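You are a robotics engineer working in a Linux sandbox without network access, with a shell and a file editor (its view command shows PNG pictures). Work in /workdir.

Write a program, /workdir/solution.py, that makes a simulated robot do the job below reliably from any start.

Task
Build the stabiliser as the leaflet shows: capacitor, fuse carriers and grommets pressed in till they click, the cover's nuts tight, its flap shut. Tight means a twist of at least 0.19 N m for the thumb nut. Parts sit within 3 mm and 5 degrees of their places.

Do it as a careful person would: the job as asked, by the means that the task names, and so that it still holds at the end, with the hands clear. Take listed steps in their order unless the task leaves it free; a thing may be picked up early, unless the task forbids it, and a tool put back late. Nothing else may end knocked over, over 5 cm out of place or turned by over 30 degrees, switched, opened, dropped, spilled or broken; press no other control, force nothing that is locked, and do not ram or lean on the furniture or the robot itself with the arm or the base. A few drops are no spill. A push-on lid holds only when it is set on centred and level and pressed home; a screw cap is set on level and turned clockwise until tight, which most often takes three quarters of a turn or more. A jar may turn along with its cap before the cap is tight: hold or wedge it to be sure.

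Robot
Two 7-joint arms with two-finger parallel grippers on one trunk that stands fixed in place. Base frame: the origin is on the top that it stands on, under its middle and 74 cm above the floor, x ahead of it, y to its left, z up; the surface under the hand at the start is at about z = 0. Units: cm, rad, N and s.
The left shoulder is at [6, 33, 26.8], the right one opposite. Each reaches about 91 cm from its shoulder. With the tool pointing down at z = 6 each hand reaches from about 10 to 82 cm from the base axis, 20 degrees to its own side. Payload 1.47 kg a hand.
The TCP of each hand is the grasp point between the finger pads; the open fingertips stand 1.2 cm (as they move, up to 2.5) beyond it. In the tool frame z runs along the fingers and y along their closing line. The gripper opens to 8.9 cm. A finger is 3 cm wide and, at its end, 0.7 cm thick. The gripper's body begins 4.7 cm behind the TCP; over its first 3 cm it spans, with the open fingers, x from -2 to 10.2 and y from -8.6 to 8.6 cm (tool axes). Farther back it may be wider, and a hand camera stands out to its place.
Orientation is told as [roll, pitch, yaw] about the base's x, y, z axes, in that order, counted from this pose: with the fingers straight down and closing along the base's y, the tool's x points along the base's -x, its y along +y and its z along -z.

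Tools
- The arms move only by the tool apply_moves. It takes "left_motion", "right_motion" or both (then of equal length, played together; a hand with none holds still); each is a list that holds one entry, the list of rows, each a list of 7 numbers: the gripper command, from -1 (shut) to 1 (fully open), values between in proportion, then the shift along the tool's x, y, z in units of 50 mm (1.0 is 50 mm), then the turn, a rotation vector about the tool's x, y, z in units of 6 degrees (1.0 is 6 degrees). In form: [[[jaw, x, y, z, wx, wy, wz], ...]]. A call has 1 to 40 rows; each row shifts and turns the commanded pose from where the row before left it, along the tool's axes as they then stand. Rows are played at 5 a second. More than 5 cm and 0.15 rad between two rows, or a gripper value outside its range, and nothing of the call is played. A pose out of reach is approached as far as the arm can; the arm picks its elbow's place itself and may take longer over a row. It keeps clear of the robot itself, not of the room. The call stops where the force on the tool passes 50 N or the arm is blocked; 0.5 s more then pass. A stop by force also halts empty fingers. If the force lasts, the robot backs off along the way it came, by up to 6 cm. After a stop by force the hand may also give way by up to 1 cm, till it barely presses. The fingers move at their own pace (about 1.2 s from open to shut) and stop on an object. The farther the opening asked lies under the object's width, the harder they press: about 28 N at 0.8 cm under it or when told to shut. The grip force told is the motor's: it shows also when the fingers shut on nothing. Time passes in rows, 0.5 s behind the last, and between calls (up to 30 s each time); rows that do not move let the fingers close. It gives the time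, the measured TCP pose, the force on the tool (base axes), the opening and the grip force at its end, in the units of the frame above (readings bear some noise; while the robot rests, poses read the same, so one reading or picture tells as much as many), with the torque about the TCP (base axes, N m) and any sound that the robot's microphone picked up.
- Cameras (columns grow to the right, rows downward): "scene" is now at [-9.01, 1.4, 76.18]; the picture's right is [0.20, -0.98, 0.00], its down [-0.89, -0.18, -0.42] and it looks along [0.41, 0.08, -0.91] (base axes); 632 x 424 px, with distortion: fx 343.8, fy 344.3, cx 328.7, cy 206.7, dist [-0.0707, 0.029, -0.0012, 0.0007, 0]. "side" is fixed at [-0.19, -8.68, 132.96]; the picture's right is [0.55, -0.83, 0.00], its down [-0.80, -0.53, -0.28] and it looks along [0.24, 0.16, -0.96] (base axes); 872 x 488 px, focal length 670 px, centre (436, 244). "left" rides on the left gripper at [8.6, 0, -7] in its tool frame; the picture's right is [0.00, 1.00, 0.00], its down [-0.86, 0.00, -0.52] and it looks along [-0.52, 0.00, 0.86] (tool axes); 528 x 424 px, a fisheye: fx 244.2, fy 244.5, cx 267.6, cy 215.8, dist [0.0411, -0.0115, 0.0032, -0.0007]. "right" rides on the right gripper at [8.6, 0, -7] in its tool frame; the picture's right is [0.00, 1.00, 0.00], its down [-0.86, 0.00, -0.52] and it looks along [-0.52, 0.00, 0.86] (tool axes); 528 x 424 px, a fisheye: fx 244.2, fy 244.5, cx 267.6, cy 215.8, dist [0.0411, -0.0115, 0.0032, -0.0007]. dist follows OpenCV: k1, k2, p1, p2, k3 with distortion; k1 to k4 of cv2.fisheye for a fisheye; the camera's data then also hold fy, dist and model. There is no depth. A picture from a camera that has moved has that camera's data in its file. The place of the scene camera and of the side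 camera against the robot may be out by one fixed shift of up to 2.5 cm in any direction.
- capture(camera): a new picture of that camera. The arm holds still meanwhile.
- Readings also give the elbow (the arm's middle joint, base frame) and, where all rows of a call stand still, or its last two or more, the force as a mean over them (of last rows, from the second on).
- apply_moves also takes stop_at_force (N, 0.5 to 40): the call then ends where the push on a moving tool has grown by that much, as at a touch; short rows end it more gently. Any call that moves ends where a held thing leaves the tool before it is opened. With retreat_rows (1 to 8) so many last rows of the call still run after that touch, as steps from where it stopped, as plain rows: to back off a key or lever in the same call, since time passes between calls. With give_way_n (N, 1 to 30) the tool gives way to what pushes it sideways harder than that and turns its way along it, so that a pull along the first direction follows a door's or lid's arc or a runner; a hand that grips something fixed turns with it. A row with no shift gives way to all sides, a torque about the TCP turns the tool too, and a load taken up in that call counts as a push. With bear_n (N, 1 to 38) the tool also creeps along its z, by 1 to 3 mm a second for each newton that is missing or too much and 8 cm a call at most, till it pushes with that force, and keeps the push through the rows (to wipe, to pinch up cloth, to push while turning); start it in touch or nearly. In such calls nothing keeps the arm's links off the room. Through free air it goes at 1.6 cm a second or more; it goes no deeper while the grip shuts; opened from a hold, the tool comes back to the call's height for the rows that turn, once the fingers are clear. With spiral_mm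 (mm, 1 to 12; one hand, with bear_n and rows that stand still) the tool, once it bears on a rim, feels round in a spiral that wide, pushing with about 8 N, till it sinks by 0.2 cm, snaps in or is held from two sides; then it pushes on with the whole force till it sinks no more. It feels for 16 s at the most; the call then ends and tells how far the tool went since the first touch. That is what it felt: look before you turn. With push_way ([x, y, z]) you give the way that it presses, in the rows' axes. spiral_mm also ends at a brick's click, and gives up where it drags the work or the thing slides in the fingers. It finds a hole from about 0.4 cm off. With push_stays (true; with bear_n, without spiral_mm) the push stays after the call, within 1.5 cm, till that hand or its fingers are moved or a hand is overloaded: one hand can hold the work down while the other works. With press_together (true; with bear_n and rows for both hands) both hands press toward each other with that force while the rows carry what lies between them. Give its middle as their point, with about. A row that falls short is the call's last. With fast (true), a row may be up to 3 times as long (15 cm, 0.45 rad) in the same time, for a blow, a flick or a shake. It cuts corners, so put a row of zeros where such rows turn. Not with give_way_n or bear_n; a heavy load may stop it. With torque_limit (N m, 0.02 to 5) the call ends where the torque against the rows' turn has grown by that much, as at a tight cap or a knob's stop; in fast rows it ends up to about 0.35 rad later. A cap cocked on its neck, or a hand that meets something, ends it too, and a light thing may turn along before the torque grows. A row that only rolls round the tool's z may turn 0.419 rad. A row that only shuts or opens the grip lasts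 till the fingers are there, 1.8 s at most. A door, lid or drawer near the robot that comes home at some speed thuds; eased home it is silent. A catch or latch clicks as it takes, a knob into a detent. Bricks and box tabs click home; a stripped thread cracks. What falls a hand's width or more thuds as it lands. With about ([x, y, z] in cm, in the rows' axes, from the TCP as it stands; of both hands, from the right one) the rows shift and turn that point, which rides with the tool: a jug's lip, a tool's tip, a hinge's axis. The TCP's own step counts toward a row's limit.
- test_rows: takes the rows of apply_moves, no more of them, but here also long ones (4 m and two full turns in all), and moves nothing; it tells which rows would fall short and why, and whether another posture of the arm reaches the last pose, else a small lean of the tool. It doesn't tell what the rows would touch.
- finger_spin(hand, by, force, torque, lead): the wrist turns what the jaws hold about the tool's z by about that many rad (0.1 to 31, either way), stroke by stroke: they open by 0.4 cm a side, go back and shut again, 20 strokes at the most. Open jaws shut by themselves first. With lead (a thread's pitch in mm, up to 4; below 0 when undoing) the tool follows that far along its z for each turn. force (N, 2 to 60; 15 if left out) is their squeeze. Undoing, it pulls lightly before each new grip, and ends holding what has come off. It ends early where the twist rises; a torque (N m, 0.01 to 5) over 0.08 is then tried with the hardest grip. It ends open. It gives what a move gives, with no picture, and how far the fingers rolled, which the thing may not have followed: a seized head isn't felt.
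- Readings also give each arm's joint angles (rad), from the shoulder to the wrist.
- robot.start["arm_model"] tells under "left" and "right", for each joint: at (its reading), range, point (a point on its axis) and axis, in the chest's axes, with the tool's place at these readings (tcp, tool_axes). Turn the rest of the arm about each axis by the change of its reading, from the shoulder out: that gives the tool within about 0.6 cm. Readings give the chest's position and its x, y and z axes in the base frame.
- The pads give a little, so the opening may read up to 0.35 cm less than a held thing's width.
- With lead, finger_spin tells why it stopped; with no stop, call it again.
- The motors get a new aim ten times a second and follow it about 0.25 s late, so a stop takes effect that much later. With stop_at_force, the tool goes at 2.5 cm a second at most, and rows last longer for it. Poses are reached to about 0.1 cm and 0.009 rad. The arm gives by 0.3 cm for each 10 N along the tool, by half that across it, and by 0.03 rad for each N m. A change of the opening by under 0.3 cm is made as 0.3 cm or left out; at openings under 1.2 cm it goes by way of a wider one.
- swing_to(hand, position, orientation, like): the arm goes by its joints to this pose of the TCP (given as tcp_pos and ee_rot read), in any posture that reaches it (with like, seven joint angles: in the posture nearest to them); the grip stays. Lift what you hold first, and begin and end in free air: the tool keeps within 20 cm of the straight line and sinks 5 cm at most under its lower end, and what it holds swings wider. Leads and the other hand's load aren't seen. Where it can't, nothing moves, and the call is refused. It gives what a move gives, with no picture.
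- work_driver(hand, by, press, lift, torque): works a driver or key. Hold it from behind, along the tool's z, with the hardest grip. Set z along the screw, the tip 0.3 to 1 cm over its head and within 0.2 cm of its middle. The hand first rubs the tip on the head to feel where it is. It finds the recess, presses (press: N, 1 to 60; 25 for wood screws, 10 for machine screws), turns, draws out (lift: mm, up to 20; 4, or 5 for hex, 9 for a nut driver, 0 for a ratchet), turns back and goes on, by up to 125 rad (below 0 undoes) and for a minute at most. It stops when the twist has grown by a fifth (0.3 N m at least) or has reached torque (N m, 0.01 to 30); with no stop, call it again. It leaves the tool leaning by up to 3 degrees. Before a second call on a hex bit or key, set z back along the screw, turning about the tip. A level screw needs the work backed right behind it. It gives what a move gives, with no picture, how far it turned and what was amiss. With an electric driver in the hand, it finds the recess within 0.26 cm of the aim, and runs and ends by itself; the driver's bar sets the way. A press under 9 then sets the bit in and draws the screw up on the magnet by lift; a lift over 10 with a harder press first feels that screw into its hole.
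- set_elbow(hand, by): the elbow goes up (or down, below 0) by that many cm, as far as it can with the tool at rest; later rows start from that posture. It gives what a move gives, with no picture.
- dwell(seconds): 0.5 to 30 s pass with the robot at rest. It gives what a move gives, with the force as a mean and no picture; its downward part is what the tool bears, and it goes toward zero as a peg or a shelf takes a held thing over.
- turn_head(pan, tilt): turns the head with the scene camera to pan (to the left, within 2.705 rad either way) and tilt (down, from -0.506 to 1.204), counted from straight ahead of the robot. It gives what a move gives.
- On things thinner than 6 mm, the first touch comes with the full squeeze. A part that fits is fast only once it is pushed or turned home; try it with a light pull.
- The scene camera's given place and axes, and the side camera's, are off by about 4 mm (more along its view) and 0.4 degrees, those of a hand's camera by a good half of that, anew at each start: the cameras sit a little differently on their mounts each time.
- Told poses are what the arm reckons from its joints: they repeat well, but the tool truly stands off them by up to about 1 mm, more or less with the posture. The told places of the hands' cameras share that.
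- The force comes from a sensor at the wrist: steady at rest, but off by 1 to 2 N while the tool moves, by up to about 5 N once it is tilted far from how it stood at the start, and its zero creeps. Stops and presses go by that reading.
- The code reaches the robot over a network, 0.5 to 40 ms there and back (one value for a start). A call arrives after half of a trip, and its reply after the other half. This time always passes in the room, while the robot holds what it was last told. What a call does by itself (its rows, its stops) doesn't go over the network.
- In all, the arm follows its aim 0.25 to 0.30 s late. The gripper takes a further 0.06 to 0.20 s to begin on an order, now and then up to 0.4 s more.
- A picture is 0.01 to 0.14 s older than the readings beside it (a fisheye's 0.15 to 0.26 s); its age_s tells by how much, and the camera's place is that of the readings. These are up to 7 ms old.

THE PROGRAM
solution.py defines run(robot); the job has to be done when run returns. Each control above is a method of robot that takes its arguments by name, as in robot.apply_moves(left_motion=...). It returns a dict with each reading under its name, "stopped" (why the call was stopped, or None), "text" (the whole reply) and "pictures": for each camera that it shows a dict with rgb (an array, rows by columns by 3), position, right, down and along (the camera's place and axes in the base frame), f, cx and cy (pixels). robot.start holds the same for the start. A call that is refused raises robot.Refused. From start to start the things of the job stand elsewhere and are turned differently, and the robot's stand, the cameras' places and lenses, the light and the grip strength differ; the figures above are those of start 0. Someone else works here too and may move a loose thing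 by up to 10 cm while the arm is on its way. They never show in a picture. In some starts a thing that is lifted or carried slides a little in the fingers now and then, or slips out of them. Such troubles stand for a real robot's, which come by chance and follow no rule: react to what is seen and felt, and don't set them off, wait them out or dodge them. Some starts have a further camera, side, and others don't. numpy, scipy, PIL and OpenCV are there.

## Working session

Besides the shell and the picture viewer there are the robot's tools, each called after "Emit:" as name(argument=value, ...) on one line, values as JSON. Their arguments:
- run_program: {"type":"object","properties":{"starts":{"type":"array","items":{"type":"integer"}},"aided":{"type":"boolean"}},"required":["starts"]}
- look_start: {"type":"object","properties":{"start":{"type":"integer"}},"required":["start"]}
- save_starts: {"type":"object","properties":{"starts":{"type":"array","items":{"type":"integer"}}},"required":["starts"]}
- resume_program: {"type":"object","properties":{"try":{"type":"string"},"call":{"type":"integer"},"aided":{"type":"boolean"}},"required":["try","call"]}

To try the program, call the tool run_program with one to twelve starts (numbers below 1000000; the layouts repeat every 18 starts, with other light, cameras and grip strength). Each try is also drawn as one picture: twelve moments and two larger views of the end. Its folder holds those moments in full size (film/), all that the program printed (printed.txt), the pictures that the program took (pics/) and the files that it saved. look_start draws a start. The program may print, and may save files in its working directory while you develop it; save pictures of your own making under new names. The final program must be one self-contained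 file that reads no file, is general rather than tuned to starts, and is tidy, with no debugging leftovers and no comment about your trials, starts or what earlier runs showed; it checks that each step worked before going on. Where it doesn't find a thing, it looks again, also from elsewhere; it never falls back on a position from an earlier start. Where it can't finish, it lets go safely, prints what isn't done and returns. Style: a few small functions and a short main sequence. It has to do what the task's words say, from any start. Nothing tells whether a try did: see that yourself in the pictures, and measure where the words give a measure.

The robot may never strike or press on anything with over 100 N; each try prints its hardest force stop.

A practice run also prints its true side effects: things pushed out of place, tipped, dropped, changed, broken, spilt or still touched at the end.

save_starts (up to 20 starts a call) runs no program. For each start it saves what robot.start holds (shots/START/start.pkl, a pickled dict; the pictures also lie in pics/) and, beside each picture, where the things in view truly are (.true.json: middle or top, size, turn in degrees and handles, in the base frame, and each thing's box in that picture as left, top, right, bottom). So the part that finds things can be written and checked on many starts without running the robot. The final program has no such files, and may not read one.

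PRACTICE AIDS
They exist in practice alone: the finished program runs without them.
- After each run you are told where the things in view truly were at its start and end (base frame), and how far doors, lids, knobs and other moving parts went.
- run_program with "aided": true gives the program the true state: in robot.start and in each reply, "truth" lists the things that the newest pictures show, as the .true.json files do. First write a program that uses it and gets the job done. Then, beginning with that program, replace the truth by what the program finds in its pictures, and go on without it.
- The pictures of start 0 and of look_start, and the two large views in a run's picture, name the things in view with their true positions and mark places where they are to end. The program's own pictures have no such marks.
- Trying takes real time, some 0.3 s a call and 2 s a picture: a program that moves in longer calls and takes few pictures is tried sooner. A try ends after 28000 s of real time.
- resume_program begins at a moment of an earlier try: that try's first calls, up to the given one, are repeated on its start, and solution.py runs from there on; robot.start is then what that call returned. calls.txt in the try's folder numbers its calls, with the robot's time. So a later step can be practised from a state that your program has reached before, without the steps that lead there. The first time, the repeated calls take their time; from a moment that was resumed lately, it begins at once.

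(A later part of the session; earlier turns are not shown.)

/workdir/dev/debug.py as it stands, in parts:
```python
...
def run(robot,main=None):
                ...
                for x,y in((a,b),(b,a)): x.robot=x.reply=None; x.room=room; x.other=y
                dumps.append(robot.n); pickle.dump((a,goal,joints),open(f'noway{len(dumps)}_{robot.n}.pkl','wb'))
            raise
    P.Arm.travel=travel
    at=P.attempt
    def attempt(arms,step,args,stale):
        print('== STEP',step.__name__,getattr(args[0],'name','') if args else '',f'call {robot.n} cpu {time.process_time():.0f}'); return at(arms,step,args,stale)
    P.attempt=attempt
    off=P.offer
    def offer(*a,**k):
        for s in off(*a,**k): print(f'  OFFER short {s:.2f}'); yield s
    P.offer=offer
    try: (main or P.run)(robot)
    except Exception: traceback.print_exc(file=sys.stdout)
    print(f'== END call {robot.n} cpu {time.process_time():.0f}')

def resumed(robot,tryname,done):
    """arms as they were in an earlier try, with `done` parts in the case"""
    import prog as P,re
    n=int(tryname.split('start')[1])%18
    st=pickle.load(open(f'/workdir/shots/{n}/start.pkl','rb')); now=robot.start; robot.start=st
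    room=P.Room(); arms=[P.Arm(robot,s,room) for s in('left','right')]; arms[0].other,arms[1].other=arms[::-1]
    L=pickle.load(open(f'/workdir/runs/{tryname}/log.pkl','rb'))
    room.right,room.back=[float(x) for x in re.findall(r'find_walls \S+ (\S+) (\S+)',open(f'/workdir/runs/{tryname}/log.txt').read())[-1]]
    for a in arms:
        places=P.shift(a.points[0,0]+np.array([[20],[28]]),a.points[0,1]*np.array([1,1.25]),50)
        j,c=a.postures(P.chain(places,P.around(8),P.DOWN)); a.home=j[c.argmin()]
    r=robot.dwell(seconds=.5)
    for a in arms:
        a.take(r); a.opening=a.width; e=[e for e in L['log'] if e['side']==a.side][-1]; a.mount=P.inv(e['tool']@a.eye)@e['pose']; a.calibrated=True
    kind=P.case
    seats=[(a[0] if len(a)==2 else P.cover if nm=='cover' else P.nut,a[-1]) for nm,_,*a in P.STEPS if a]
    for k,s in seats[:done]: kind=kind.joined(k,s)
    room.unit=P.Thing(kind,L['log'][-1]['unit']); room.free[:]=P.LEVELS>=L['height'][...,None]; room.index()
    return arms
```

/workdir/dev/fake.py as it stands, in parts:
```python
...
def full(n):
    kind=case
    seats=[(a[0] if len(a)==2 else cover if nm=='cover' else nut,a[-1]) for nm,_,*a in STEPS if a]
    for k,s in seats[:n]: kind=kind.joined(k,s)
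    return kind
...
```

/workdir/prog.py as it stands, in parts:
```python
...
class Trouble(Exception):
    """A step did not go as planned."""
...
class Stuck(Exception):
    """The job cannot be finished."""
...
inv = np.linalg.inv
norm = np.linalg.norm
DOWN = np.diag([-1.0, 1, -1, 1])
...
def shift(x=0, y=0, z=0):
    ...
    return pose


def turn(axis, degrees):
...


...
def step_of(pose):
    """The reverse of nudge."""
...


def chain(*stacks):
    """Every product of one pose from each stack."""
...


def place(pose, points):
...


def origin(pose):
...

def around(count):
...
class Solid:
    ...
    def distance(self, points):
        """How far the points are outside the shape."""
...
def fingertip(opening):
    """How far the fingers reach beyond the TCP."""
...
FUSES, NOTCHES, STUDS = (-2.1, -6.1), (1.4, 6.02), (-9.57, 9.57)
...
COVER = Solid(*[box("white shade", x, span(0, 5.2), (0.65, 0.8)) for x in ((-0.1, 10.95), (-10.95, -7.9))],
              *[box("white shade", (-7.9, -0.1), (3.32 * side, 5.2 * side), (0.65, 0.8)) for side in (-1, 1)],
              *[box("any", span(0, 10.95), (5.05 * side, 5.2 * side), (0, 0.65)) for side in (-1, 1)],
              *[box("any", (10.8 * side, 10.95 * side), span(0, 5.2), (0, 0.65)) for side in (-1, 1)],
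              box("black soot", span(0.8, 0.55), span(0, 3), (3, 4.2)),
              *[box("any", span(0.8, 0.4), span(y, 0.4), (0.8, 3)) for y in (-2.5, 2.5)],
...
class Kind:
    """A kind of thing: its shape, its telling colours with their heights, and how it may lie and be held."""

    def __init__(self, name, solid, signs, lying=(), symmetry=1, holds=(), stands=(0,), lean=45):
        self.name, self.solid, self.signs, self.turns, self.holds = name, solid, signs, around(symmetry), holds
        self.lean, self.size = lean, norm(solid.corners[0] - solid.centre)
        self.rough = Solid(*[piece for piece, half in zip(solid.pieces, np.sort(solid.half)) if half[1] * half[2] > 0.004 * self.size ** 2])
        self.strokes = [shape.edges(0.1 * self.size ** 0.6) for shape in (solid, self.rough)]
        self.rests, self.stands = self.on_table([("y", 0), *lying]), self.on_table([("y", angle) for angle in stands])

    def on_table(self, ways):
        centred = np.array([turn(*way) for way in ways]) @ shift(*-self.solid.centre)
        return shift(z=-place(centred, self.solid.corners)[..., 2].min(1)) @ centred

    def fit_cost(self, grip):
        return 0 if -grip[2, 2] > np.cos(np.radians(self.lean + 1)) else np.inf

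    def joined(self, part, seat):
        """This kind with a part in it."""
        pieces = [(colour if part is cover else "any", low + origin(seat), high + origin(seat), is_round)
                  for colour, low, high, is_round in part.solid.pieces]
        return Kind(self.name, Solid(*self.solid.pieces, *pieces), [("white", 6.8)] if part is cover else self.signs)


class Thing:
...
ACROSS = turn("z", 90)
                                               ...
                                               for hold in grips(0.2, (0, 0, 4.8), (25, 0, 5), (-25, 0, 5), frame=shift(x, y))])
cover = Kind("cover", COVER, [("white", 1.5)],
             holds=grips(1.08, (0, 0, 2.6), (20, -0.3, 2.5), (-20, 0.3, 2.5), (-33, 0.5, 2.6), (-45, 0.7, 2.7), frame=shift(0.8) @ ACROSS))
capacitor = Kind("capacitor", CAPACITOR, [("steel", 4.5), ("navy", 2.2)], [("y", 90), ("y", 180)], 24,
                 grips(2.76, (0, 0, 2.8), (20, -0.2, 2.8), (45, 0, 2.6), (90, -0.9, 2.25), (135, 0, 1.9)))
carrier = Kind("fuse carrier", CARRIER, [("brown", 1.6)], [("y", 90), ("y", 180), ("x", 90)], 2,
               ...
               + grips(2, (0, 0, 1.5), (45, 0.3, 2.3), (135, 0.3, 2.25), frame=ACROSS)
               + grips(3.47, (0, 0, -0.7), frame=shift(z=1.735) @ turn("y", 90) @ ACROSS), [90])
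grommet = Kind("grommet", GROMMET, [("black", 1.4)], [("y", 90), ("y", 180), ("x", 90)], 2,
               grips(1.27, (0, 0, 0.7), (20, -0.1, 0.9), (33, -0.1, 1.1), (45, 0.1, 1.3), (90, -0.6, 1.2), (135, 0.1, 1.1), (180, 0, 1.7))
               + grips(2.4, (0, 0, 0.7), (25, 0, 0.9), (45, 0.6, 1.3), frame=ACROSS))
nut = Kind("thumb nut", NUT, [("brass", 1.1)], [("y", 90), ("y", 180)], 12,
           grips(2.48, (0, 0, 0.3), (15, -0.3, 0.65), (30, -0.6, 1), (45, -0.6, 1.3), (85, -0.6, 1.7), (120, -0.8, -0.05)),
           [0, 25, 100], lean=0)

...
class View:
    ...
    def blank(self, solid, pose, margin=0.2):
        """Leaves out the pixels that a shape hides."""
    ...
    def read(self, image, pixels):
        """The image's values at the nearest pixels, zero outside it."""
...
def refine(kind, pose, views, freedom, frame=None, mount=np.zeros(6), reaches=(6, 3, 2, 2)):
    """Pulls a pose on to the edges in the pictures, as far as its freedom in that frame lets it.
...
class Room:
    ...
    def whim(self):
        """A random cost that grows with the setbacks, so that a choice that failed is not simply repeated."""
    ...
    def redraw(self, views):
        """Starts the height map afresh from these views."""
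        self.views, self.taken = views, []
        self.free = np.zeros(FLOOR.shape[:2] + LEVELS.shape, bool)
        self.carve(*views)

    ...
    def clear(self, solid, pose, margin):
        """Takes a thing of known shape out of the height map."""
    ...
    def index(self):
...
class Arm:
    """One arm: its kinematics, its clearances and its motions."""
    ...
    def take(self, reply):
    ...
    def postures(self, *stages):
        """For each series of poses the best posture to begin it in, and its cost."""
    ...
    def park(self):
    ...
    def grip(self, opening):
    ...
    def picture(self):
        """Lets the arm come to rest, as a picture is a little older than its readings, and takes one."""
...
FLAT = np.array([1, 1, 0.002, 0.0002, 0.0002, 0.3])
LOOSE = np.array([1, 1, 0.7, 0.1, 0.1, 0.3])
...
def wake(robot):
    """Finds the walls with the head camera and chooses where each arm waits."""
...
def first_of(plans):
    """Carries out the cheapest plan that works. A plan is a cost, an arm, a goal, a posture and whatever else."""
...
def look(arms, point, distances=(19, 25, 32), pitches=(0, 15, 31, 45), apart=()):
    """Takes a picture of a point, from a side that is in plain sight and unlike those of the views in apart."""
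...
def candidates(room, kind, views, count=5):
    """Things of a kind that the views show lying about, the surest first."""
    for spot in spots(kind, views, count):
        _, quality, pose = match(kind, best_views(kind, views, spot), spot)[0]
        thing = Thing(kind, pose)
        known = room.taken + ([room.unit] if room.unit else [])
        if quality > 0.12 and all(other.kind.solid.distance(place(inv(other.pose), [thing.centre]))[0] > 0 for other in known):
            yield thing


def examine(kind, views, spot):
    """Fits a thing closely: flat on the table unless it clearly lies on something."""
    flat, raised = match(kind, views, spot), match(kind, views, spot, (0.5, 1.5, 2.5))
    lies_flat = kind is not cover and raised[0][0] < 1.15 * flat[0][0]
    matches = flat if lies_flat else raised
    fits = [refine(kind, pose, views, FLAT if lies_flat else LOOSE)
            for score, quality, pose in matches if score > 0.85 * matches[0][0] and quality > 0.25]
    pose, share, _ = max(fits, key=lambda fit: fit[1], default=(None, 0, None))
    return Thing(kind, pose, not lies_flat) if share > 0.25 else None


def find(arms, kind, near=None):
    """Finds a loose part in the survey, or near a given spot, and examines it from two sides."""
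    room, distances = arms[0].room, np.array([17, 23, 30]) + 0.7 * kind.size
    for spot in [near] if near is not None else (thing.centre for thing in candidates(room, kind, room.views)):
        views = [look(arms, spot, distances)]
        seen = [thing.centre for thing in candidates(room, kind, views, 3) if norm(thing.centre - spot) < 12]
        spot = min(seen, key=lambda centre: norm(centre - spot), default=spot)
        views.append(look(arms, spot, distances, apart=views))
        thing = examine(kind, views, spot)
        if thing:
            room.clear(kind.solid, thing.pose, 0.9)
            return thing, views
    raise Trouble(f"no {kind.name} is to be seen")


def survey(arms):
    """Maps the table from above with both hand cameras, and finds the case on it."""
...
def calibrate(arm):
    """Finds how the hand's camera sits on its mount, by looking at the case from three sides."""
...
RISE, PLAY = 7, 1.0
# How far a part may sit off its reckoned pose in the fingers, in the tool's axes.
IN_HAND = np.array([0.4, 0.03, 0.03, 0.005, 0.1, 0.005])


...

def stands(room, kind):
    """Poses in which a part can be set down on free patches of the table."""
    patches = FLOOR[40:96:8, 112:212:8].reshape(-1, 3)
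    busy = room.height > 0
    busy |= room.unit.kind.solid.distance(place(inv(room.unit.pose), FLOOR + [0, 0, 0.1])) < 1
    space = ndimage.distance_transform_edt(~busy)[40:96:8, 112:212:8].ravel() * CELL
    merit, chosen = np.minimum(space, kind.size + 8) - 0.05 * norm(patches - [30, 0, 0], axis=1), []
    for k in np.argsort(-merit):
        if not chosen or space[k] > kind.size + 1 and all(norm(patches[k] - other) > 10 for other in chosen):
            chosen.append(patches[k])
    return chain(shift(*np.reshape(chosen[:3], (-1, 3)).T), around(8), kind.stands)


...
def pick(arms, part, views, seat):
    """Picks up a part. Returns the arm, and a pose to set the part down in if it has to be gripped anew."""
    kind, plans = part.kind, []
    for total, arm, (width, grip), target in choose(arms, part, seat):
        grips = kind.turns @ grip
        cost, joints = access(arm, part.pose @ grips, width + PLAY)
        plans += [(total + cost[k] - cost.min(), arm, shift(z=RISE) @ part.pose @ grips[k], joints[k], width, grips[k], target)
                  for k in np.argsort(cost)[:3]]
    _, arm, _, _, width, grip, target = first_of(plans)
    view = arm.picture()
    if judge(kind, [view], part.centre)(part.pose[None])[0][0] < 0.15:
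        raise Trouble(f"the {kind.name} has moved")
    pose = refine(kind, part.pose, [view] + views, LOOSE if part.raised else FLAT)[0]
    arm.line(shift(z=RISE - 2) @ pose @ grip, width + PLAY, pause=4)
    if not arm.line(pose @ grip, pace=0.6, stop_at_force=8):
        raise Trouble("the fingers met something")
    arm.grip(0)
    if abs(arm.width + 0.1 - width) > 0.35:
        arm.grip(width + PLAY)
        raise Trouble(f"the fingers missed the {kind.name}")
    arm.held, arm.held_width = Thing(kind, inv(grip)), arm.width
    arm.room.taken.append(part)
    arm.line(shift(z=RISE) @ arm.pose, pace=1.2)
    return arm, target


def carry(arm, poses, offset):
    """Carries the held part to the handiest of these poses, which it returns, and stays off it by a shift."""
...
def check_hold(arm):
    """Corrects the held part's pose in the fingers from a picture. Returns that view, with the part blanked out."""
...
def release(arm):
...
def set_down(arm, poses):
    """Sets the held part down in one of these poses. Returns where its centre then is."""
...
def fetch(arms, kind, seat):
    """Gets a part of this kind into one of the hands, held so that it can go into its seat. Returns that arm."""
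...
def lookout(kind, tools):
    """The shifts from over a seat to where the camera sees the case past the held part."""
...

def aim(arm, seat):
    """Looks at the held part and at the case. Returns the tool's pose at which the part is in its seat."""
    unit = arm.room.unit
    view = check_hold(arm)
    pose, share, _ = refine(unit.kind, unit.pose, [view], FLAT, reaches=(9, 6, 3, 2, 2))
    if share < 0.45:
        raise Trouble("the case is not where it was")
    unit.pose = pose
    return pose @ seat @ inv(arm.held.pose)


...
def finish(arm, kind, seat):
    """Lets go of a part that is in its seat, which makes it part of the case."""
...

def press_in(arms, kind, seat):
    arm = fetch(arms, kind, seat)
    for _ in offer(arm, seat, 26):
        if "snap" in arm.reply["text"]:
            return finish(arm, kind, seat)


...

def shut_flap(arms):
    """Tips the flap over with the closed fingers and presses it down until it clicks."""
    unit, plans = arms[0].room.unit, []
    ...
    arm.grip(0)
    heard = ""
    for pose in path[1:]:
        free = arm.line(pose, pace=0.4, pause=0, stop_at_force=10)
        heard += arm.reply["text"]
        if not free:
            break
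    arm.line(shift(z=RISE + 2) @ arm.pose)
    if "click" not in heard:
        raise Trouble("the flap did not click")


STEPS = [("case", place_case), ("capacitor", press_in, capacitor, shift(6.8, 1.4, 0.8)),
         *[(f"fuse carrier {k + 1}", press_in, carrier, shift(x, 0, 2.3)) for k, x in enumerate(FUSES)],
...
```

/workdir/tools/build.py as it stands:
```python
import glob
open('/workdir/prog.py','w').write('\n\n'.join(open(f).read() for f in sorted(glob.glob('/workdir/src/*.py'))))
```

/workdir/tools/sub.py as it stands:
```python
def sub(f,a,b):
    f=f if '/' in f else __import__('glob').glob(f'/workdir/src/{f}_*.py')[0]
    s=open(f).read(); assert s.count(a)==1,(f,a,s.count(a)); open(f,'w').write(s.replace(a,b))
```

```bash
cd /workdir && PYTHONPATH=tools python - <<'E'
from sub import sub
import re
# ---- finding
sub('e','''        self.views, self.taken = views, []
''','''        self.views = views
''')
sub('g','''        known = room.taken + ([room.unit] if room.unit else [])
        if quality > 0.12 and all(other.kind.solid.distance(place(inv(other.pose), [thing.centre]))[0] > 0 for other in known):
            yield thing
''','''        if quality > 0.18 and room.unit.kind.solid.distance(place(inv(room.unit.pose), [thing.centre]))[0] > 0:
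            yield quality, thing.centre
''')
sub('g','''    """Things of a kind that the views show lying about, the surest first."""''','''    """Where the views show things of a kind lying about, and how well, the likeliest first."""''')
sub('g','''    lies_flat = kind is not cover and raised[0][0] < 1.15 * flat[0][0]
    matches = flat if lies_flat else raised
    fits = [refine(kind, pose, views, FLAT if lies_flat else LOOSE)
            for score, quality, pose in matches if score > 0.85 * matches[0][0] and quality > 0.25]
    pose, share, _ = max(fits, key=lambda fit: fit[1], default=(None, 0, None))
    return Thing(kind, pose, not lies_flat) if share > 0.25 else None
''','''    perched = kind is cover or kind is carrier and flat[0][2][2, 2] > 0.9 or raised[0][0] > 1.15 * flat[0][0]
    matches = raised if perched else flat
    fits = [(quality, *refine(kind, pose, views, LOOSE if perched else FLAT))
            for score, quality, pose in matches if score >= 0.85 * matches[0][0]]
    quality, pose, share, _ = max(fits, key=lambda fit: fit[2], default=(0, None, 0, None))
    return Thing(kind, pose, perched) if quality + share > 0.8 else None
''')
sub('g','''    for spot in [near] if near is not None else (thing.centre for thing in candidates(room, kind, room.views)):
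        views = [look(arms, spot, distances)]
        seen = [thing.centre for thing in candidates(room, kind, views, 3) if norm(thing.centre - spot) < 12]
        spot = min(seen, key=lambda centre: norm(centre - spot), default=spot)
        views.append(look(arms, spot, distances, apart=views))
        thing = examine(kind, views, spot)
        if thing:
            room.clear(kind.solid, thing.pose, 0.9)
            return thing, views
''','''    leads = [(1, near)] if near is not None else list(candidates(room, kind, room.views))
    merits = [quality - 0.15 * rank + 0.5 * room.whim() for rank, (quality, _) in enumerate(leads)]
    for k in np.argsort(merits)[::-1][:3]:
        spot = leads[k][1]
        views = [look(arms, spot, distances)]
        seen = [(norm(centre - spot) - 20 * quality, centre) for quality, centre in candidates(room, kind, views, 3)
                if norm(centre - spot) < 12]
        spot = min(seen, key=lambda sight: sight[0], default=(0, spot))[1]
        views.append(look(arms, spot, distances, apart=views))
        thing = examine(kind, views, spot)
        if thing:
            room.clear(kind.solid, thing.pose, 0.9)
            return thing, views
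''')
sub('h','''    arm.room.taken.append(part)
''','''    for view in arm.room.views:
        view.blank(kind.solid, pose, 0.4)
''')
# ---- offering
s=open('src/h_handle.py').read()
s=s[:s.index('def aim(arm, seat):')]+'''def locate(unit, view):
    """Corrects the pose of the case from a picture."""
    pose, share, _ = refine(unit.kind, unit.pose, [view], FLAT, reaches=(9, 6, 3, 2, 2))
    if share < 0.45:
        raise Trouble("the case is not where it was")
    unit.pose = pose


def feel(arm, goal, count):
    """Feels for the seat with the held part, by light touches all round its goal. Tells whether it sank in."""
    rim, drop, force = arm.held.kind.entry
    level = goal[:3, :2] * [[1], [1], [0]]
    shorts = [rim]
    for offset in SEARCH[:count] @ (level / norm(level, axis=0)).T:
        target, height = shift(*offset) @ goal, np.median(shorts)
        for _ in range(3):
            arm.line(shift(z=max(height, shorts[-1]) + 0.4) @ target, pace=0.5, pause=2)
            if norm((origin(arm.pose) - origin(target))[:2]) < 0.04:
                break
        arm.line(shift(z=height - drop - 0.5) @ target, pace=0.07, stop_at_force=force)
        shorts.append(arm.pose[2, 3] - goal[2, 3])
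        if shorts[-1] < height - drop:
            return True
    return False


def offer(arm, seat):
    """Starts the held part into its seat. Returns the height that the tool has when the part is home."""
    unit, kind = arm.room.unit, arm.held.kind
    seat = inv(unit.pose) @ carry(arm, unit.pose @ seat @ kind.turns, lambda tools: lookout(kind, tools))
    post = arm.pose
    for count in (9, len(SEARCH)):
        locate(unit, check_hold(arm))
        goal = unit.pose @ seat @ inv(arm.held.pose)
        arm.line(shift(z=RISE + 2) @ goal)
        if arm.line(shift(z=kind.entry[0] + 0.8) @ goal, pace=0.4, stop_at_force=6) and feel(arm, goal, count):
            return goal[2, 3]
        arm.line(shift(z=RISE + 2) @ goal, pace=1.2)
        arm.line(post)
    raise Trouble(f"the {kind.name} does not go in")
'''
open('src/h_handle.py','w').write(s)
sub('h','''IN_HAND = np.array([0.4, 0.03, 0.03, 0.005, 0.1, 0.005])
''','''IN_HAND = np.array([0.4, 0.03, 0.05, 0.005, 0.1, 0.005])
# Where to feel for a seat, along the tool's x and y, the likeliest places first.
SEARCH = np.array(sorted(itertools.product(np.arange(-4, 5) * 0.11, np.arange(-3, 4) * 0.09), key=lambda xy: norm(np.multiply(xy, [1, 1.5]))))[:45]
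''')
sub('b','''    """A kind of thing: its shape, its telling colours with their heights, and how it may lie and be held."""

    def __init__(self, name, solid, signs, lying=(), symmetry=1, holds=(), stands=(0,), lean=45):
        self.name, self.solid, self.signs, self.turns, self.holds = name, solid, signs, around(symmetry), holds
        self.lean, self.size = lean, norm(solid.corners[0] - solid.centre)
''','''    """A kind of thing: its shape, its telling colours with their heights, and how it may lie and be held.

    Its entry is how far it stays above its seat if it misses, how much deeper it surely goes if not, and the force to feel that with."""

    def __init__(self, name, solid, signs, lying=(), symmetry=1, holds=(), stands=(0,), lean=45, entry=None):
        self.name, self.solid, self.signs, self.turns, self.holds = name, solid, signs, around(symmetry), holds
        self.lean, self.entry, self.size = lean, entry, norm(solid.corners[0] - solid.centre)
''')
sub('b','''cover = Kind("cover", COVER, [("white", 1.5)],
''','''cover = Kind("cover", COVER, [("white", 1.5)], entry=(1.6, 1.25, 4),
''')
sub('b','''(90, -0.9, 2.25), (135, 0, 1.9)))''','''(90, -0.9, 2.25), (135, 0, 1.9)), entry=(1.47, 0.7, 5))''')
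sub('b','''@ turn("y", 90) @ ACROSS), [90])''','''@ turn("y", 90) @ ACROSS), [90], entry=(1.1, 0.3, 8))''')
sub('b','''(45, 0.6, 1.3), frame=ACROSS))''','''(45, 0.6, 1.3), frame=ACROSS), entry=(3.3, 2.2, 5))''')
sub('b','''[0, 25, 100], lean=0)''','''[0, 25, 100], lean=0, entry=(1.27, 0.35, 3))''')
# ---- the job
s=open('src/i_job.py').read()
a,b=s.index('def press_in('),s.index('def shut_flap(')
s=s[:a]+'''def press_down(arm, height, force):
    """Presses straight down towards a height, each time harder, until something snaps or the force is reached."""
    for limit in np.linspace(12, force, 6):
        if "snap" not in arm.room.heard:
            arm.line(shift(z=height - 0.5 - 0.04 * limit - arm.pose[2, 3]) @ arm.pose, pace=0.1, pause=3, stop_at_force=limit)


def press_in(arms, kind, seat):
    arm = fetch(arms, kind, seat)
    arm.room.heard = ""
    press_down(arm, offer(arm, seat), 27)
    finish(arm, kind, seat)


def push_home(arms, kind, seat):
    """Presses on a part that has not yet snapped in with the fingertips, which leave room for a wall between them."""
    room = arms[0].room
    if "snap" in room.heard:
        return
    top, plans = seat @ shift(z=kind.solid.corners[-1, 2] + fingertip(0.7)) @ around(2) @ DOWN, []
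    for arm in arms:
        joints, cost = arm.postures(shift(z=RISE + 2) @ room.unit.pose @ top, room.unit.pose @ top)
        plans += zip(cost, [arm] * 2, shift(z=RISE + 2) @ room.unit.pose @ top, joints, top)
    _, arm, _, _, tool = first_of(plans)
    arm.grip(0.7)
    locate(room.unit, arm.picture())
    arm.line(shift(z=2.5) @ room.unit.pose @ tool, pace=0.5, stop_at_force=6)
    press_down(arm, tool[2, 3], 36)
    arm.line(shift(z=RISE + 2) @ arm.pose)
    if "snap" not in room.heard:
        raise Trouble(f"the {kind.name} does not snap in")


def put_on_cover(arms, seat):
    arm = fetch(arms, cover, seat)
    offer(arm, seat)
    finish(arm, cover, seat)


def tighten_nut(arms, seat):
    """Sets a nut on its stud and spins it down until the wrist feels more twist than the job asks for."""
    arm = fetch(arms, nut, seat)
    height = offer(arm, seat)
    arm.line(shift(z=-0.8) @ arm.pose, pace=0.07, stop_at_force=3)
    if arm.pose[2, 3] < height + 0.25:
        raise Trouble("the nut slides over the thread")
    arm.held = None
    for torque in (0.24, 0.24, 0.24, 0.22, 0.21):
        arm.take(arm.robot.finger_spin(hand=arm.side, by=31, force=15, torque=torque, lead=1))
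        if arm.width < 2.4:
            raise Trouble("the nut fell off")
        if "rose to the torque" in (arm.reply["stopped"] or "") and arm.pose[2, 3] < height + 0.35:
            return finish(arm, nut, seat)
    release(arm)
    raise Stuck("the nut does not come tight")


'''+s[b:]
open('src/i_job.py','w').write(s)
sub('i','''    heard = ""
    for pose in path[1:]:
        free = arm.line(pose, pace=0.4, pause=0, stop_at_force=10)
        heard += arm.reply["text"]
        if not free:
            break
    arm.line(shift(z=RISE + 2) @ arm.pose)
    if "click" not in heard:
''','''    arm.room.heard = ""
    for pose in path[1:]:
        if not arm.line(pose, pace=0.4, pause=0, stop_at_force=10):
            break
    arm.line(shift(z=RISE + 2) @ arm.pose)
    if "click" not in arm.room.heard:
''')
s=open('src/i_job.py').read()
s=s[:s.index('STEPS = [')]+'''PUSH_FITS = [("capacitor", capacitor, shift(6.8, 1.4, 0.8)),
             *[(f"fuse carrier {k + 1}", carrier, shift(x, 0, 2.3)) for k, x in enumerate(FUSES)],
             *[(f"grommet {k + 1}", grommet, shift(x, -4.9, 3.3)) for k, x in enumerate(NOTCHES)]]
STEPS = [("case", place_case), *[(name, step, kind, seat) for name, kind, seat in PUSH_FITS for step in (press_in, push_home)],
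         ("cover", put_on_cover, shift(z=5.95)),
         *[(f"thumb nut {k + 1}", tighten_nut, shift(x, 0, 6.9)) for k, x in enumerate(STUDS)],
         ("flap", shut_flap)]


def put_away(arm):
    """Sets down the held part: as it stands best, or else just as it hangs."""
    room, held = arm.room, arm.held
    try:
        set_down(arm, stands(room, held.kind))
    except NoWay:
        tools = chain(free_patches(room, held.kind), around(8), DOWN)
        lowest = max(place(held.pose, held.kind.solid.corners)[:, 2].max(), fingertip(arm.width) + 0.4)
        set_down(arm, shift(z=lowest) @ tools @ held.pose)


def stand_back(arms):
    """Lifts the hands clear, and sets down whatever they hold."""
    for arm in arms:
        if arm.pose[2, 3] < 16:
            arm.line(shift(z=16 - arm.pose[2, 3]) @ arm.pose, pace=1.2)
        if arm.held:
            put_away(arm)


def attempt(arms, step, arguments, stale):
    """Does a step. After any trouble it maps the table anew and starts the step over."""
    for setbacks in range(8):
        arms[0].room.setbacks = setbacks
        try:
            if stale or setbacks:
                stand_back(arms)
                survey(arms)
            for arm in arms:
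                if not arm.calibrated:
                    calibrate(arm)
            return step(arms, *arguments)
        except Trouble as trouble:
            reason = str(trouble)
    raise Stuck(reason)


def run(robot):
    arms = wake(robot)
    for number, (name, step, *arguments) in enumerate(STEPS):
        try:
            attempt(arms, step, arguments, name in ("case", "thumb nut 1"))
        except Stuck as reason:
            print(f"Stopped at the {name}: {reason}. Not done: {', '.join(dict.fromkeys(row[0] for row in STEPS[number:]))}.")
            break
    with contextlib.suppress(Trouble):
        stand_back(arms)
        for arm in arms:
            arm.park()
'''
open('src/i_job.py','w').write(s)
sub('h','''def stands(room, kind):
    """Poses in which a part can be set down on free patches of the table."""
''','''def free_patches(room, kind):
    """Up to three places on the table with room for a part and the fingers."""
''')
sub('h','''    return chain(shift(*np.reshape(chosen[:3], (-1, 3)).T), around(8), kind.stands)
''','''    return shift(*np.transpose(chosen[:3]))


def stands(room, kind):
    """Poses in which a part can be set down."""
    return chain(free_patches(room, kind), around(8), kind.stands)
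''')
# ---- dev hooks
sub('dev/debug.py','''    off=P.offer
    def offer(*a,**k):
        for s in off(*a,**k): print(f'  OFFER short {s:.2f}'); yield s
    P.offer=offer
''','''    fe,ln,state=P.feel,P.Arm.line,{}
    def feel(arm,goal,count):
        state.update(goal=goal,n=0); r=fe(arm,goal,count); print(f"  OFFER {state['n']}{'+' if r else '-'} {state.get('last')}"); return r
    def line(arm,goal,*a,**k):
        before=arm.pose; r=ln(arm,goal,*a,**k); who=sys._getframe(1).f_code.co_name
        if who in('feel','press_down','tighten_nut') and 'stop_at_force' in k and 'goal' in state:
            g=state['goal']; lv=g[:3,:2]*[[1],[1],[0]]; lv=lv/np.linalg.norm(lv,axis=0); d=lambda T:(T[:3,3]-g[:3,3])@lv; state['n']+=1
            foot=arm.pose@P.inv(g); state['last']=f"{d(goal)[0]:.2f},{d(goal)[1]:.2f}:{arm.pose[2,3]-g[2,3]:.2f}"
            print(f"  PROBE {who} {k['stop_at_force']:.0f}N want {d(goal)} from {d(before)} end {d(arm.pose)} short {arm.pose[2,3]-g[2,3]:.2f} tilt {np.degrees(P.step_of(P.inv(g)@arm.pose)[3:]).round(1)} F {arm.force} gf {arm.reply[arm.side+'_gripper_force']} {'stop' if not r else ''} {arm.room.heard}")
        return r
    P.feel,P.Arm.line=feel,line
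''')
sub('dev/debug.py',"print('== STEP',step.__name__,","if step.__name__!='push_home' or 'snap' not in arms[0].room.heard: print('== STEP',step.__name__,")
sub('dev/debug.py',"cpu {time.process_time():.0f}'); return at(arms,step,args,stale)","cpu {time.process_time():.0f}')\n        return at(arms,step,args,stale)")
sub('dev/debug.py',"for nm,_,*a in P.STEPS if a]","for nm,f,*a in P.STEPS if a and f is not P.push_home]")
sub('dev/fake.py',"for nm,_,*a in STEPS if a]","for nm,f,*a in STEPS if a and f is not push_home]")
sub('tools/lg',"s/  OFFER short/o/","s/  OFFER/o/")
E
python tools/build.py && python -c "import prog; print(prog.SEARCH[:12].round(2), len(prog.SEARCH), abs(prog.SEARCH).max(0))" && python -m pyflakes prog.py 2>/dev/null | head
```

```text
[[ 0.    0.  ]
 [-0.11  0.  ]
 [ 0.11  0.  ]
 [ 0.   -0.09]
 [ 0.    0.09]
 [-0.11 -0.09]
 [-0.11  0.09]
 [ 0.11 -0.09]
 [ 0.11  0.09]
 [-0.22  0.  ]
 [ 0.22  0.  ]
 [-0.22 -0.09]] 45 [0.44 0.27]
```

```bash
cd /workdir && PYTHONPATH=tools python - <<'E'
from sub import sub
sub('h',"target, height = shift(*offset) @ goal, np.median(shorts)","target, height = shift(*offset) @ goal, max(rim, np.median(shorts))")
E
python tools/build.py
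```

```text
(no output)
```

Emit:
run_program(starts=[0,2,3,5,6,9,10,13], aided=true)

```text
start 0: the program ran to its end; ended at 4036 s after 2257 calls; force stops 0; side effects: stab cover is still touched; picture: runs/021_start0/film.png
truly, at the start (base frame, cm): stabiliser case middle [29.7, 15.8, 4.1], turned -96.0 degrees; painted cover middle [26.4, -23.3, 3.3], turned -98.0 degrees; capacitor middle [30.5, 32.0, 2.3], turned -99.0 degrees; fuse carrier middle [21.2, 38.6, 1.0], turned -146.0 degrees; fuse carrier middle [37.7, 13.3, 1.0], turned -37.0 degrees; cable grommet middle [15.1, 10.0, 1.2], turned 45.0 degrees; cable grommet middle [44.1, -0.6, 1.2], turned -75.0 degrees; thumb nut middle [35.4, -2.3, 0.7], turned 5.0 degrees; thumb nut middle [19.6, 7.4, 0.7], turned -75.0 degrees; punch holder middle [45.1, 55.0, 2.8], turned -90.0 degrees; leaflet middle [64.8, 18.7, 13.3], turned -87.0 degrees; stripper plate middle [35.6, 50.0, 0.5], turned -90.0 degrees; fuse flap middle [23.0, -17.6, 4.7], turned to 112.6 degrees (shut 0.0, open 110.0); die plate middle [26.6, 50.0, 0.7], turned -90.0 degrees
truly, at the end (base frame, cm): stabiliser case middle [27.9, 10.5, 4.1], turned -87.0 degrees; painted cover middle [20.2, 10.1, 16.5], turned -177.0 degrees; capacitor middle [29.6, 3.7, 3.1], turned -141.0 degrees; fuse carrier middle [27.7, 16.6, 4.1], turned 93.0 degrees; fuse carrier middle [37.7, 13.3, 1.0], turned -37.0 degrees; cable grommet middle [23.1, 8.8, 4.5], turned 92.0 degrees; cable grommet middle [23.3, 4.2, 4.5], turned 92.0 degrees; thumb nut middle [35.4, -2.3, 0.7], turned 5.0 degrees; thumb nut middle [19.6, 7.4, 0.7], turned -75.0 degrees; fuse flap middle [25.2, 14.3, 18.5], turned to 115.0 degrees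 (shut 0.0, open 110.0)
truly, parts that move: fuse flap turns from 0 (shut) to 110 (open) degrees: 112.6 at the start, 112.6 to 115 on the way, 115 at the end

start 2: the program ran to its end; ended at 1086 s after 418 calls; force stops 0; side effects: none; picture: runs/021_start2/film.png
truly, at the start (base frame, cm): stabiliser case middle [23.5, -5.2, 4.1], turned 144.0 degrees; painted cover middle [45.6, -45.4, 2.1], turned -158.0 degrees; capacitor middle [28.6, 10.7, 2.3], turned -139.0 degrees; fuse carrier middle [41.0, 21.1, 2.4], turned -78.0 degrees; fuse carrier middle [22.2, 23.8, 1.0], turned 136.0 degrees; cable grommet middle [39.6, 32.4, 1.2], turned 33.0 degrees; cable grommet middle [41.4, -6.3, 1.2], turned 157.0 degrees; thumb nut middle [40.4, -16.0, 0.7], turned 9.0 degrees; thumb nut middle [50.1, -19.3, 0.7], turned 38.0 degrees; leaflet middle [61.2, 13.5, 13.3], turned -94.0 degrees; stripper plate middle [35.6, 40.0, 0.5], turned -90.0 degrees; punch holder middle [45.1, 45.0, 2.8], turned -90.0 degrees; die plate middle [26.6, 40.0, 0.7], turned -90.0 degrees; fuse flap middle [48.7, -39.8, 4.4], turned to 114.1 degrees (shut 0.0, open 110.0)
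truly, at the end (base frame, cm): stabiliser case middle [23.5, -5.3, 4.1], turned 144.0 degrees; painted cover middle [23.4, -5.4, 8.0], turned 54.0 degrees; capacitor middle [17.1, -2.4, 3.1], turned -55.0 degrees; fuse carrier middle [28.3, -8.9, 4.1], turned 144.0 degrees; fuse carrier middle [25.2, -6.5, 4.2], turned 144.0 degrees; cable grommet middle [25.2, -0.5, 4.5], turned 144.0 degrees; cable grommet middle [21.5, 2.2, 4.5], turned 144.0 degrees; thumb nut middle [31.2, -11.0, 7.6], turned 12.0 degrees; thumb nut middle [15.7, 0.4, 7.6], turned 62.0 degrees
truly, parts that move: fuse flap turns from 0 (shut) to 110 (open) degrees: 114.1 at the start, -0 to 115 on the way, -0 at the end

start 3: the program ran to its end; ended at 796 s after 493 calls; force stops 1, the hardest at 50 N; side effects: press tool leaflet was pushed out of place; picture: runs/021_start3/film.png
truly, at the start (base frame, cm): stabiliser case middle [20.9, 13.0, 4.1], turned -89.0 degrees; painted cover middle [27.8, -34.6, 2.1], turned 144.0 degrees; capacitor middle [32.8, 8.0, 2.3], turned -139.0 degrees; fuse carrier middle [8.6, 21.7, 1.0], turned 160.0 degrees; fuse carrier middle [8.6, 8.8, 1.0], turned -47.0 degrees; cable grommet middle [34.7, 41.5, 1.2], turned 119.0 degrees; cable grommet middle [30.7, 18.2, 1.2], turned 54.0 degrees; thumb nut middle [30.1, -8.6, 0.7], turned -153.0 degrees; thumb nut middle [36.1, -17.1, 0.7], turned 41.0 degrees; leaflet middle [53.4, 16.9, 13.3], turned -89.0 degrees; punch holder middle [35.1, 55.0, 2.8], turned -90.0 degrees; stripper plate middle [25.6, 50.0, 0.5], turned -90.0 degrees; fuse flap middle [34.2, -34.3, 4.4], turned to 114.1 degrees (shut 0.0, open 110.0); leaflet middle [52.4, 70.0, 13.3], turned -90.0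 degrees; die plate middle [16.6, 50.0, 0.7], turned -90.0 degrees
truly, at the end (base frame, cm): stabiliser case middle [20.9, 13.0, 4.1], turned -89.0 degrees; painted cover middle [27.8, -34.6, 2.1], turned 144.0 degrees; capacitor middle [36.1, 9.2, 1.4], turned -71.0 degrees; fuse carrier middle [8.6, 21.7, 1.0], turned 160.0 degrees; fuse carrier middle [8.6, 8.8, 1.0], turned -47.0 degrees; cable grommet middle [34.7, 41.5, 1.2], turned 119.0 degrees; cable grommet middle [30.7, 18.2, 1.2], turned 54.0 degrees; thumb nut middle [30.1, -8.6, 0.7], turned -153.0 degrees; thumb nut middle [36.1, -17.1, 0.7], turned 41.0 degrees
truly, parts that move: fuse flap turns from 0 (shut) to 110 (open) degrees: 114.1 at the start, 114.1 to 114.1 on the way, 114.1 at the end

start 5: the program ran to its end; ended at 2365 s after 1239 calls; force stops 0; side effects: none; picture: runs/021_start5/film.png
truly, at the start (base frame, cm): stabiliser case middle [6.5, 14.9, 4.1], turned -164.0 degrees; painted cover middle [38.4, -33.3, 2.8], turned -171.0 degrees; capacitor middle [36.4, -13.3, 2.3], turned -68.0 degrees; fuse carrier middle [35.9, -0.8, 1.0], turned -105.0 degrees; fuse carrier middle [24.3, 18.8, 1.0], turned 4.0 degrees; cable grommet middle [33.4, -3.9, 1.2], turned -4.0 degrees; cable grommet middle [44.5, -1.9, 1.2], turned -75.0 degrees; thumb nut middle [43.0, -31.3, 0.7], turned 147.0 degrees; thumb nut middle [21.5, -45.7, 0.7], turned 156.0 degrees; leaflet middle [59.7, 6.5, 13.3], turned -94.0 degrees; fuse flap middle [41.8, -28.7, 5.9], turned to 105.7 degrees (shut 0.0, open 110.0); stripper plate middle [30.6, 35.0, 0.5], turned -90.0 degrees; punch holder middle [40.1, 40.0, 2.8], turned -90.0 degrees; die plate middle [21.6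, 35.0, 0.7], turned -90.0 degrees
truly, at the end (base frame, cm): stabiliser case middle [22.0, 7.2, 4.1], turned 128.0 degrees; painted cover middle [22.0, 7.3, 8.0], turned 38.0 degrees; capacitor middle [16.7, 11.7, 3.1], turned 178.0 degrees; fuse carrier middle [23.2, 5.5, 4.2], turned 128.0 degrees; fuse carrier middle [25.7, 2.4, 4.1], turned 128.0 degrees; cable grommet middle [24.9, 11.3, 4.5], turned -52.0 degrees; cable grommet middle [22.1, 14.9, 4.5], turned 128.0 degrees; thumb nut middle [27.9, -0.3, 7.6], turned 158.0 degrees; thumb nut middle [16.0, 14.8, 7.6], turned -161.0 degrees
truly, parts that move: fuse flap turns from 0 (shut) to 110 (open) degrees: 105.7 at the start, -0 to 109.4 on the way, -0 at the end

start 6: the program ran to its end; ended at 1703 s after 796 calls; force stops 0; side effects: none; picture: runs/021_start6/film.png
truly, at the start (base frame, cm): stabiliser case middle [16.6, -16.2, 4.1], turned 10.0 degrees; painted cover middle [18.0, -49.0, 2.4], turned -114.0 degrees; capacitor middle [37.4, -17.7, 2.3], turned -82.0 degrees; fuse carrier middle [15.3, -2.4, 1.0], turned -120.0 degrees; fuse carrier middle [28.3, 8.7, 1.0], turned 122.0 degrees; cable grommet middle [25.6, 5.7, 1.2], turned 6.0 degrees; cable grommet middle [48.7, -5.8, 1.2], turned 10.0 degrees; thumb nut middle [26.4, -60.3, 0.7], turned 99.0 degrees; thumb nut middle [57.4, -46.1, 0.7], turned -76.0 degrees; leaflet middle [63.4, -15.2, 13.3], turned -96.0 degrees; fuse flap middle [16.3, -42.8, 4.6], turned to 112.8 degrees (shut 0.0, open 110.0); punch holder middle [45.1, 25.0, 2.8], turned -90.0 degrees; stripper plate middle [35.6, 20.0, 0.5], turned -90.0 degrees
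truly, at the end (base frame, cm): stabiliser case middle [32.4, -0.5, 4.1], turned 57.0 degrees; painted cover middle [32.3, -0.6, 8.0], turned -33.0 degrees; capacitor middle [34.9, 5.9, 3.1], turned -51.0 degrees; fuse carrier middle [29.1, -5.7, 4.1], turned 57.0 degrees; fuse carrier middle [31.3, -2.3, 4.1], turned 57.0 degrees; cable grommet middle [37.2, -2.0, 4.5], turned 57.0 degrees; cable grommet middle [39.7, 1.9, 4.5], turned -123.0 degrees; thumb nut middle [27.2, -8.6, 7.6], turned 105.0 degrees; thumb nut middle [37.6, 7.5, 7.6], turned -39.0 degrees
truly, parts that move: fuse flap turns from 0 (shut) to 110 (open) degrees: 112.8 at the start, -0 to 115 on the way, -0 at the end

start 9: the program ran to its end; ended at 680 s after 409 calls; force stops 0; side effects: none; picture: runs/021_start9/film.png
truly, at the start (base frame, cm): stabiliser case middle [24.0, -0.1, 4.1], turned -118.0 degrees; painted cover middle [46.9, -41.6, 2.1], turned -85.0 degrees; capacitor middle [21.1, 17.0, 2.3], turned -44.0 degrees; fuse carrier middle [34.8, 8.5, 1.8], turned 18.0 degrees; fuse carrier middle [36.8, 3.4, 1.0], turned -170.0 degrees; cable grommet middle [25.1, 24.0, 1.2], turned 86.0 degrees; cable grommet middle [46.7, -1.3, 1.2], turned 34.0 degrees; thumb nut middle [44.5, -40.2, 0.7], turned 142.0 degrees; thumb nut middle [39.5, -12.5, 0.7], turned -146.0 degrees; fuse flap middle [42.5, -36.9, 4.4], turned to 115.0 degrees (shut 0.0, open 110.0); stripper plate middle [35.6, 40.0, 0.5], turned -90.0 degrees; punch holder middle [45.1, 45.0, 2.8], turned -90.0 degrees; leaflet middle [67.1, 4.8, 13.3], turned -93.0 degrees; die plate middle [26.6, 40.0, 0.7], turned -90.0 degrees
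truly, at the end (base frame, cm): 
truly, parts that move: fuse flap turns from 0 (shut) to 110 (open) degrees: 115 at the start, 115 to 115 on the way, 115 at the end

start 10: the program ran to its end; ended at 1169 s after 719 calls; force stops 0; side effects: none; picture: runs/021_start10/film.png
truly, at the start (base frame, cm): stabiliser case middle [22.4, -5.9, 4.1], turned 42.0 degrees; painted cover middle [25.7, -40.5, 3.1], turned -123.0 degrees; capacitor middle [24.0, 15.6, 2.3], turned -36.0 degrees; fuse carrier middle [47.8, -14.5, 1.0], turned 102.0 degrees; fuse carrier middle [44.2, -18.7, 1.0], turned -138.0 degrees; cable grommet middle [43.2, -11.9, 1.2], turned -1.0 degrees; cable grommet middle [37.6, 21.4, 1.2], turned 109.0 degrees; thumb nut middle [43.9, -27.9, 0.7], turned 108.0 degrees; thumb nut middle [38.0, -10.2, 0.7], turned 167.0 degrees; leaflet middle [64.1, -11.7, 13.3], turned -88.0 degrees; stripper plate middle [35.6, 30.0, 0.5], turned -90.0 degrees; fuse flap middle [25.0, -33.9, 4.7], turned to 115.0 degrees (shut 0.0, open 110.0); punch holder middle [45.1, 35.0, 2.8], turned -90.0 degrees; die plate middle [26.6, 30.0, 0.7], turned -90.0 degrees
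truly, at the end (base frame, cm): stabiliser case middle [22.5, -2.3, 4.1], turned 85.0 degrees; painted cover middle [25.7, -40.5, 3.1], turned -123.0 degrees; capacitor middle [21.6, 4.6, 3.1], turned -40.0 degrees; fuse carrier middle [22.0, -8.4, 4.1], turned -95.0 degrees; fuse carrier middle [22.3, -4.4, 4.1], turned -95.0 degrees; cable grommet middle [31.7, 1.5, 1.2], turned 80.0 degrees; cable grommet middle [27.4, -1.3, 4.5], turned 87.0 degrees; thumb nut middle [43.9, -27.9, 0.7], turned 108.0 degrees; thumb nut middle [38.0, -10.2, 0.7], turned 167.0 degrees
truly, parts that move: fuse flap turns from 0 (shut) to 110 (open) degrees: 115 at the start, 115 to 115 on the way, 115 at the end

start 13: the program ran to its end; ended at 1384 s after 608 calls; force stops 0; side effects: none; picture: runs/021_start13/film.png
truly, at the start (base frame, cm): stabiliser case middle [19.2, 6.7, 4.1], turned 103.0 degrees; painted cover middle [26.4, -24.0, 3.2], turned 1.0 degrees; capacitor middle [28.4, 29.9, 2.3], turned 170.0 degrees; fuse carrier middle [34.9, -11.2, 1.0], turned -160.0 degrees; fuse carrier middle [38.3, -3.2, 1.0], turned 19.0 degrees; cable grommet middle [23.8, 29.2, 1.2], turned 14.0 degrees; cable grommet middle [30.3, 37.7, 1.2], turned 75.0 degrees; thumb nut middle [36.9, 7.8, 0.7], turned -29.0 degrees; thumb nut middle [43.1, -42.6, 0.7], turned 124.0 degrees; punch holder middle [40.1, 50.0, 2.8], turned -90.0 degrees; stripper plate middle [30.6, 45.0, 0.5], turned -90.0 degrees; leaflet middle [58.7, 4.4, 13.3], turned -93.0 degrees; die plate middle [21.6, 45.0, 0.7], turned -90.0 degrees; fuse flap middle [21.6, -27.9, 5.8], turned to 110.7 degrees (shut 0.0, open 110.0); leaflet middle [57.5, 65.0, 13.3], turned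 -90.0 degrees
truly, at the end (base frame, cm): stabiliser case middle [19.2, 6.7, 4.1], turned 103.0 degrees; painted cover middle [19.3, 6.6, 8.0], turned 13.0 degrees; capacitor middle [16.4, 13.0, 3.1], turned 103.0 degrees; fuse carrier middle [20.6, 0.7, 4.1], turned -77.0 degrees; fuse carrier middle [19.7, 4.6, 4.1], turned 103.0 degrees; cable grommet middle [22.7, 13.6, 4.5], turned 103.0 degrees; cable grommet middle [23.7, 9.1, 4.5], turned -78.0 degrees; thumb nut middle [17.1, 16.0, 7.6], turned 16.0 degrees; thumb nut middle [21.3, -2.7, 7.6], turned -142.0 degrees
truly, parts that move: fuse flap turns from 0 (shut) to 110 (open) degrees: 110.7 at the start, -0 to 115 on the way, -0 at the end
```

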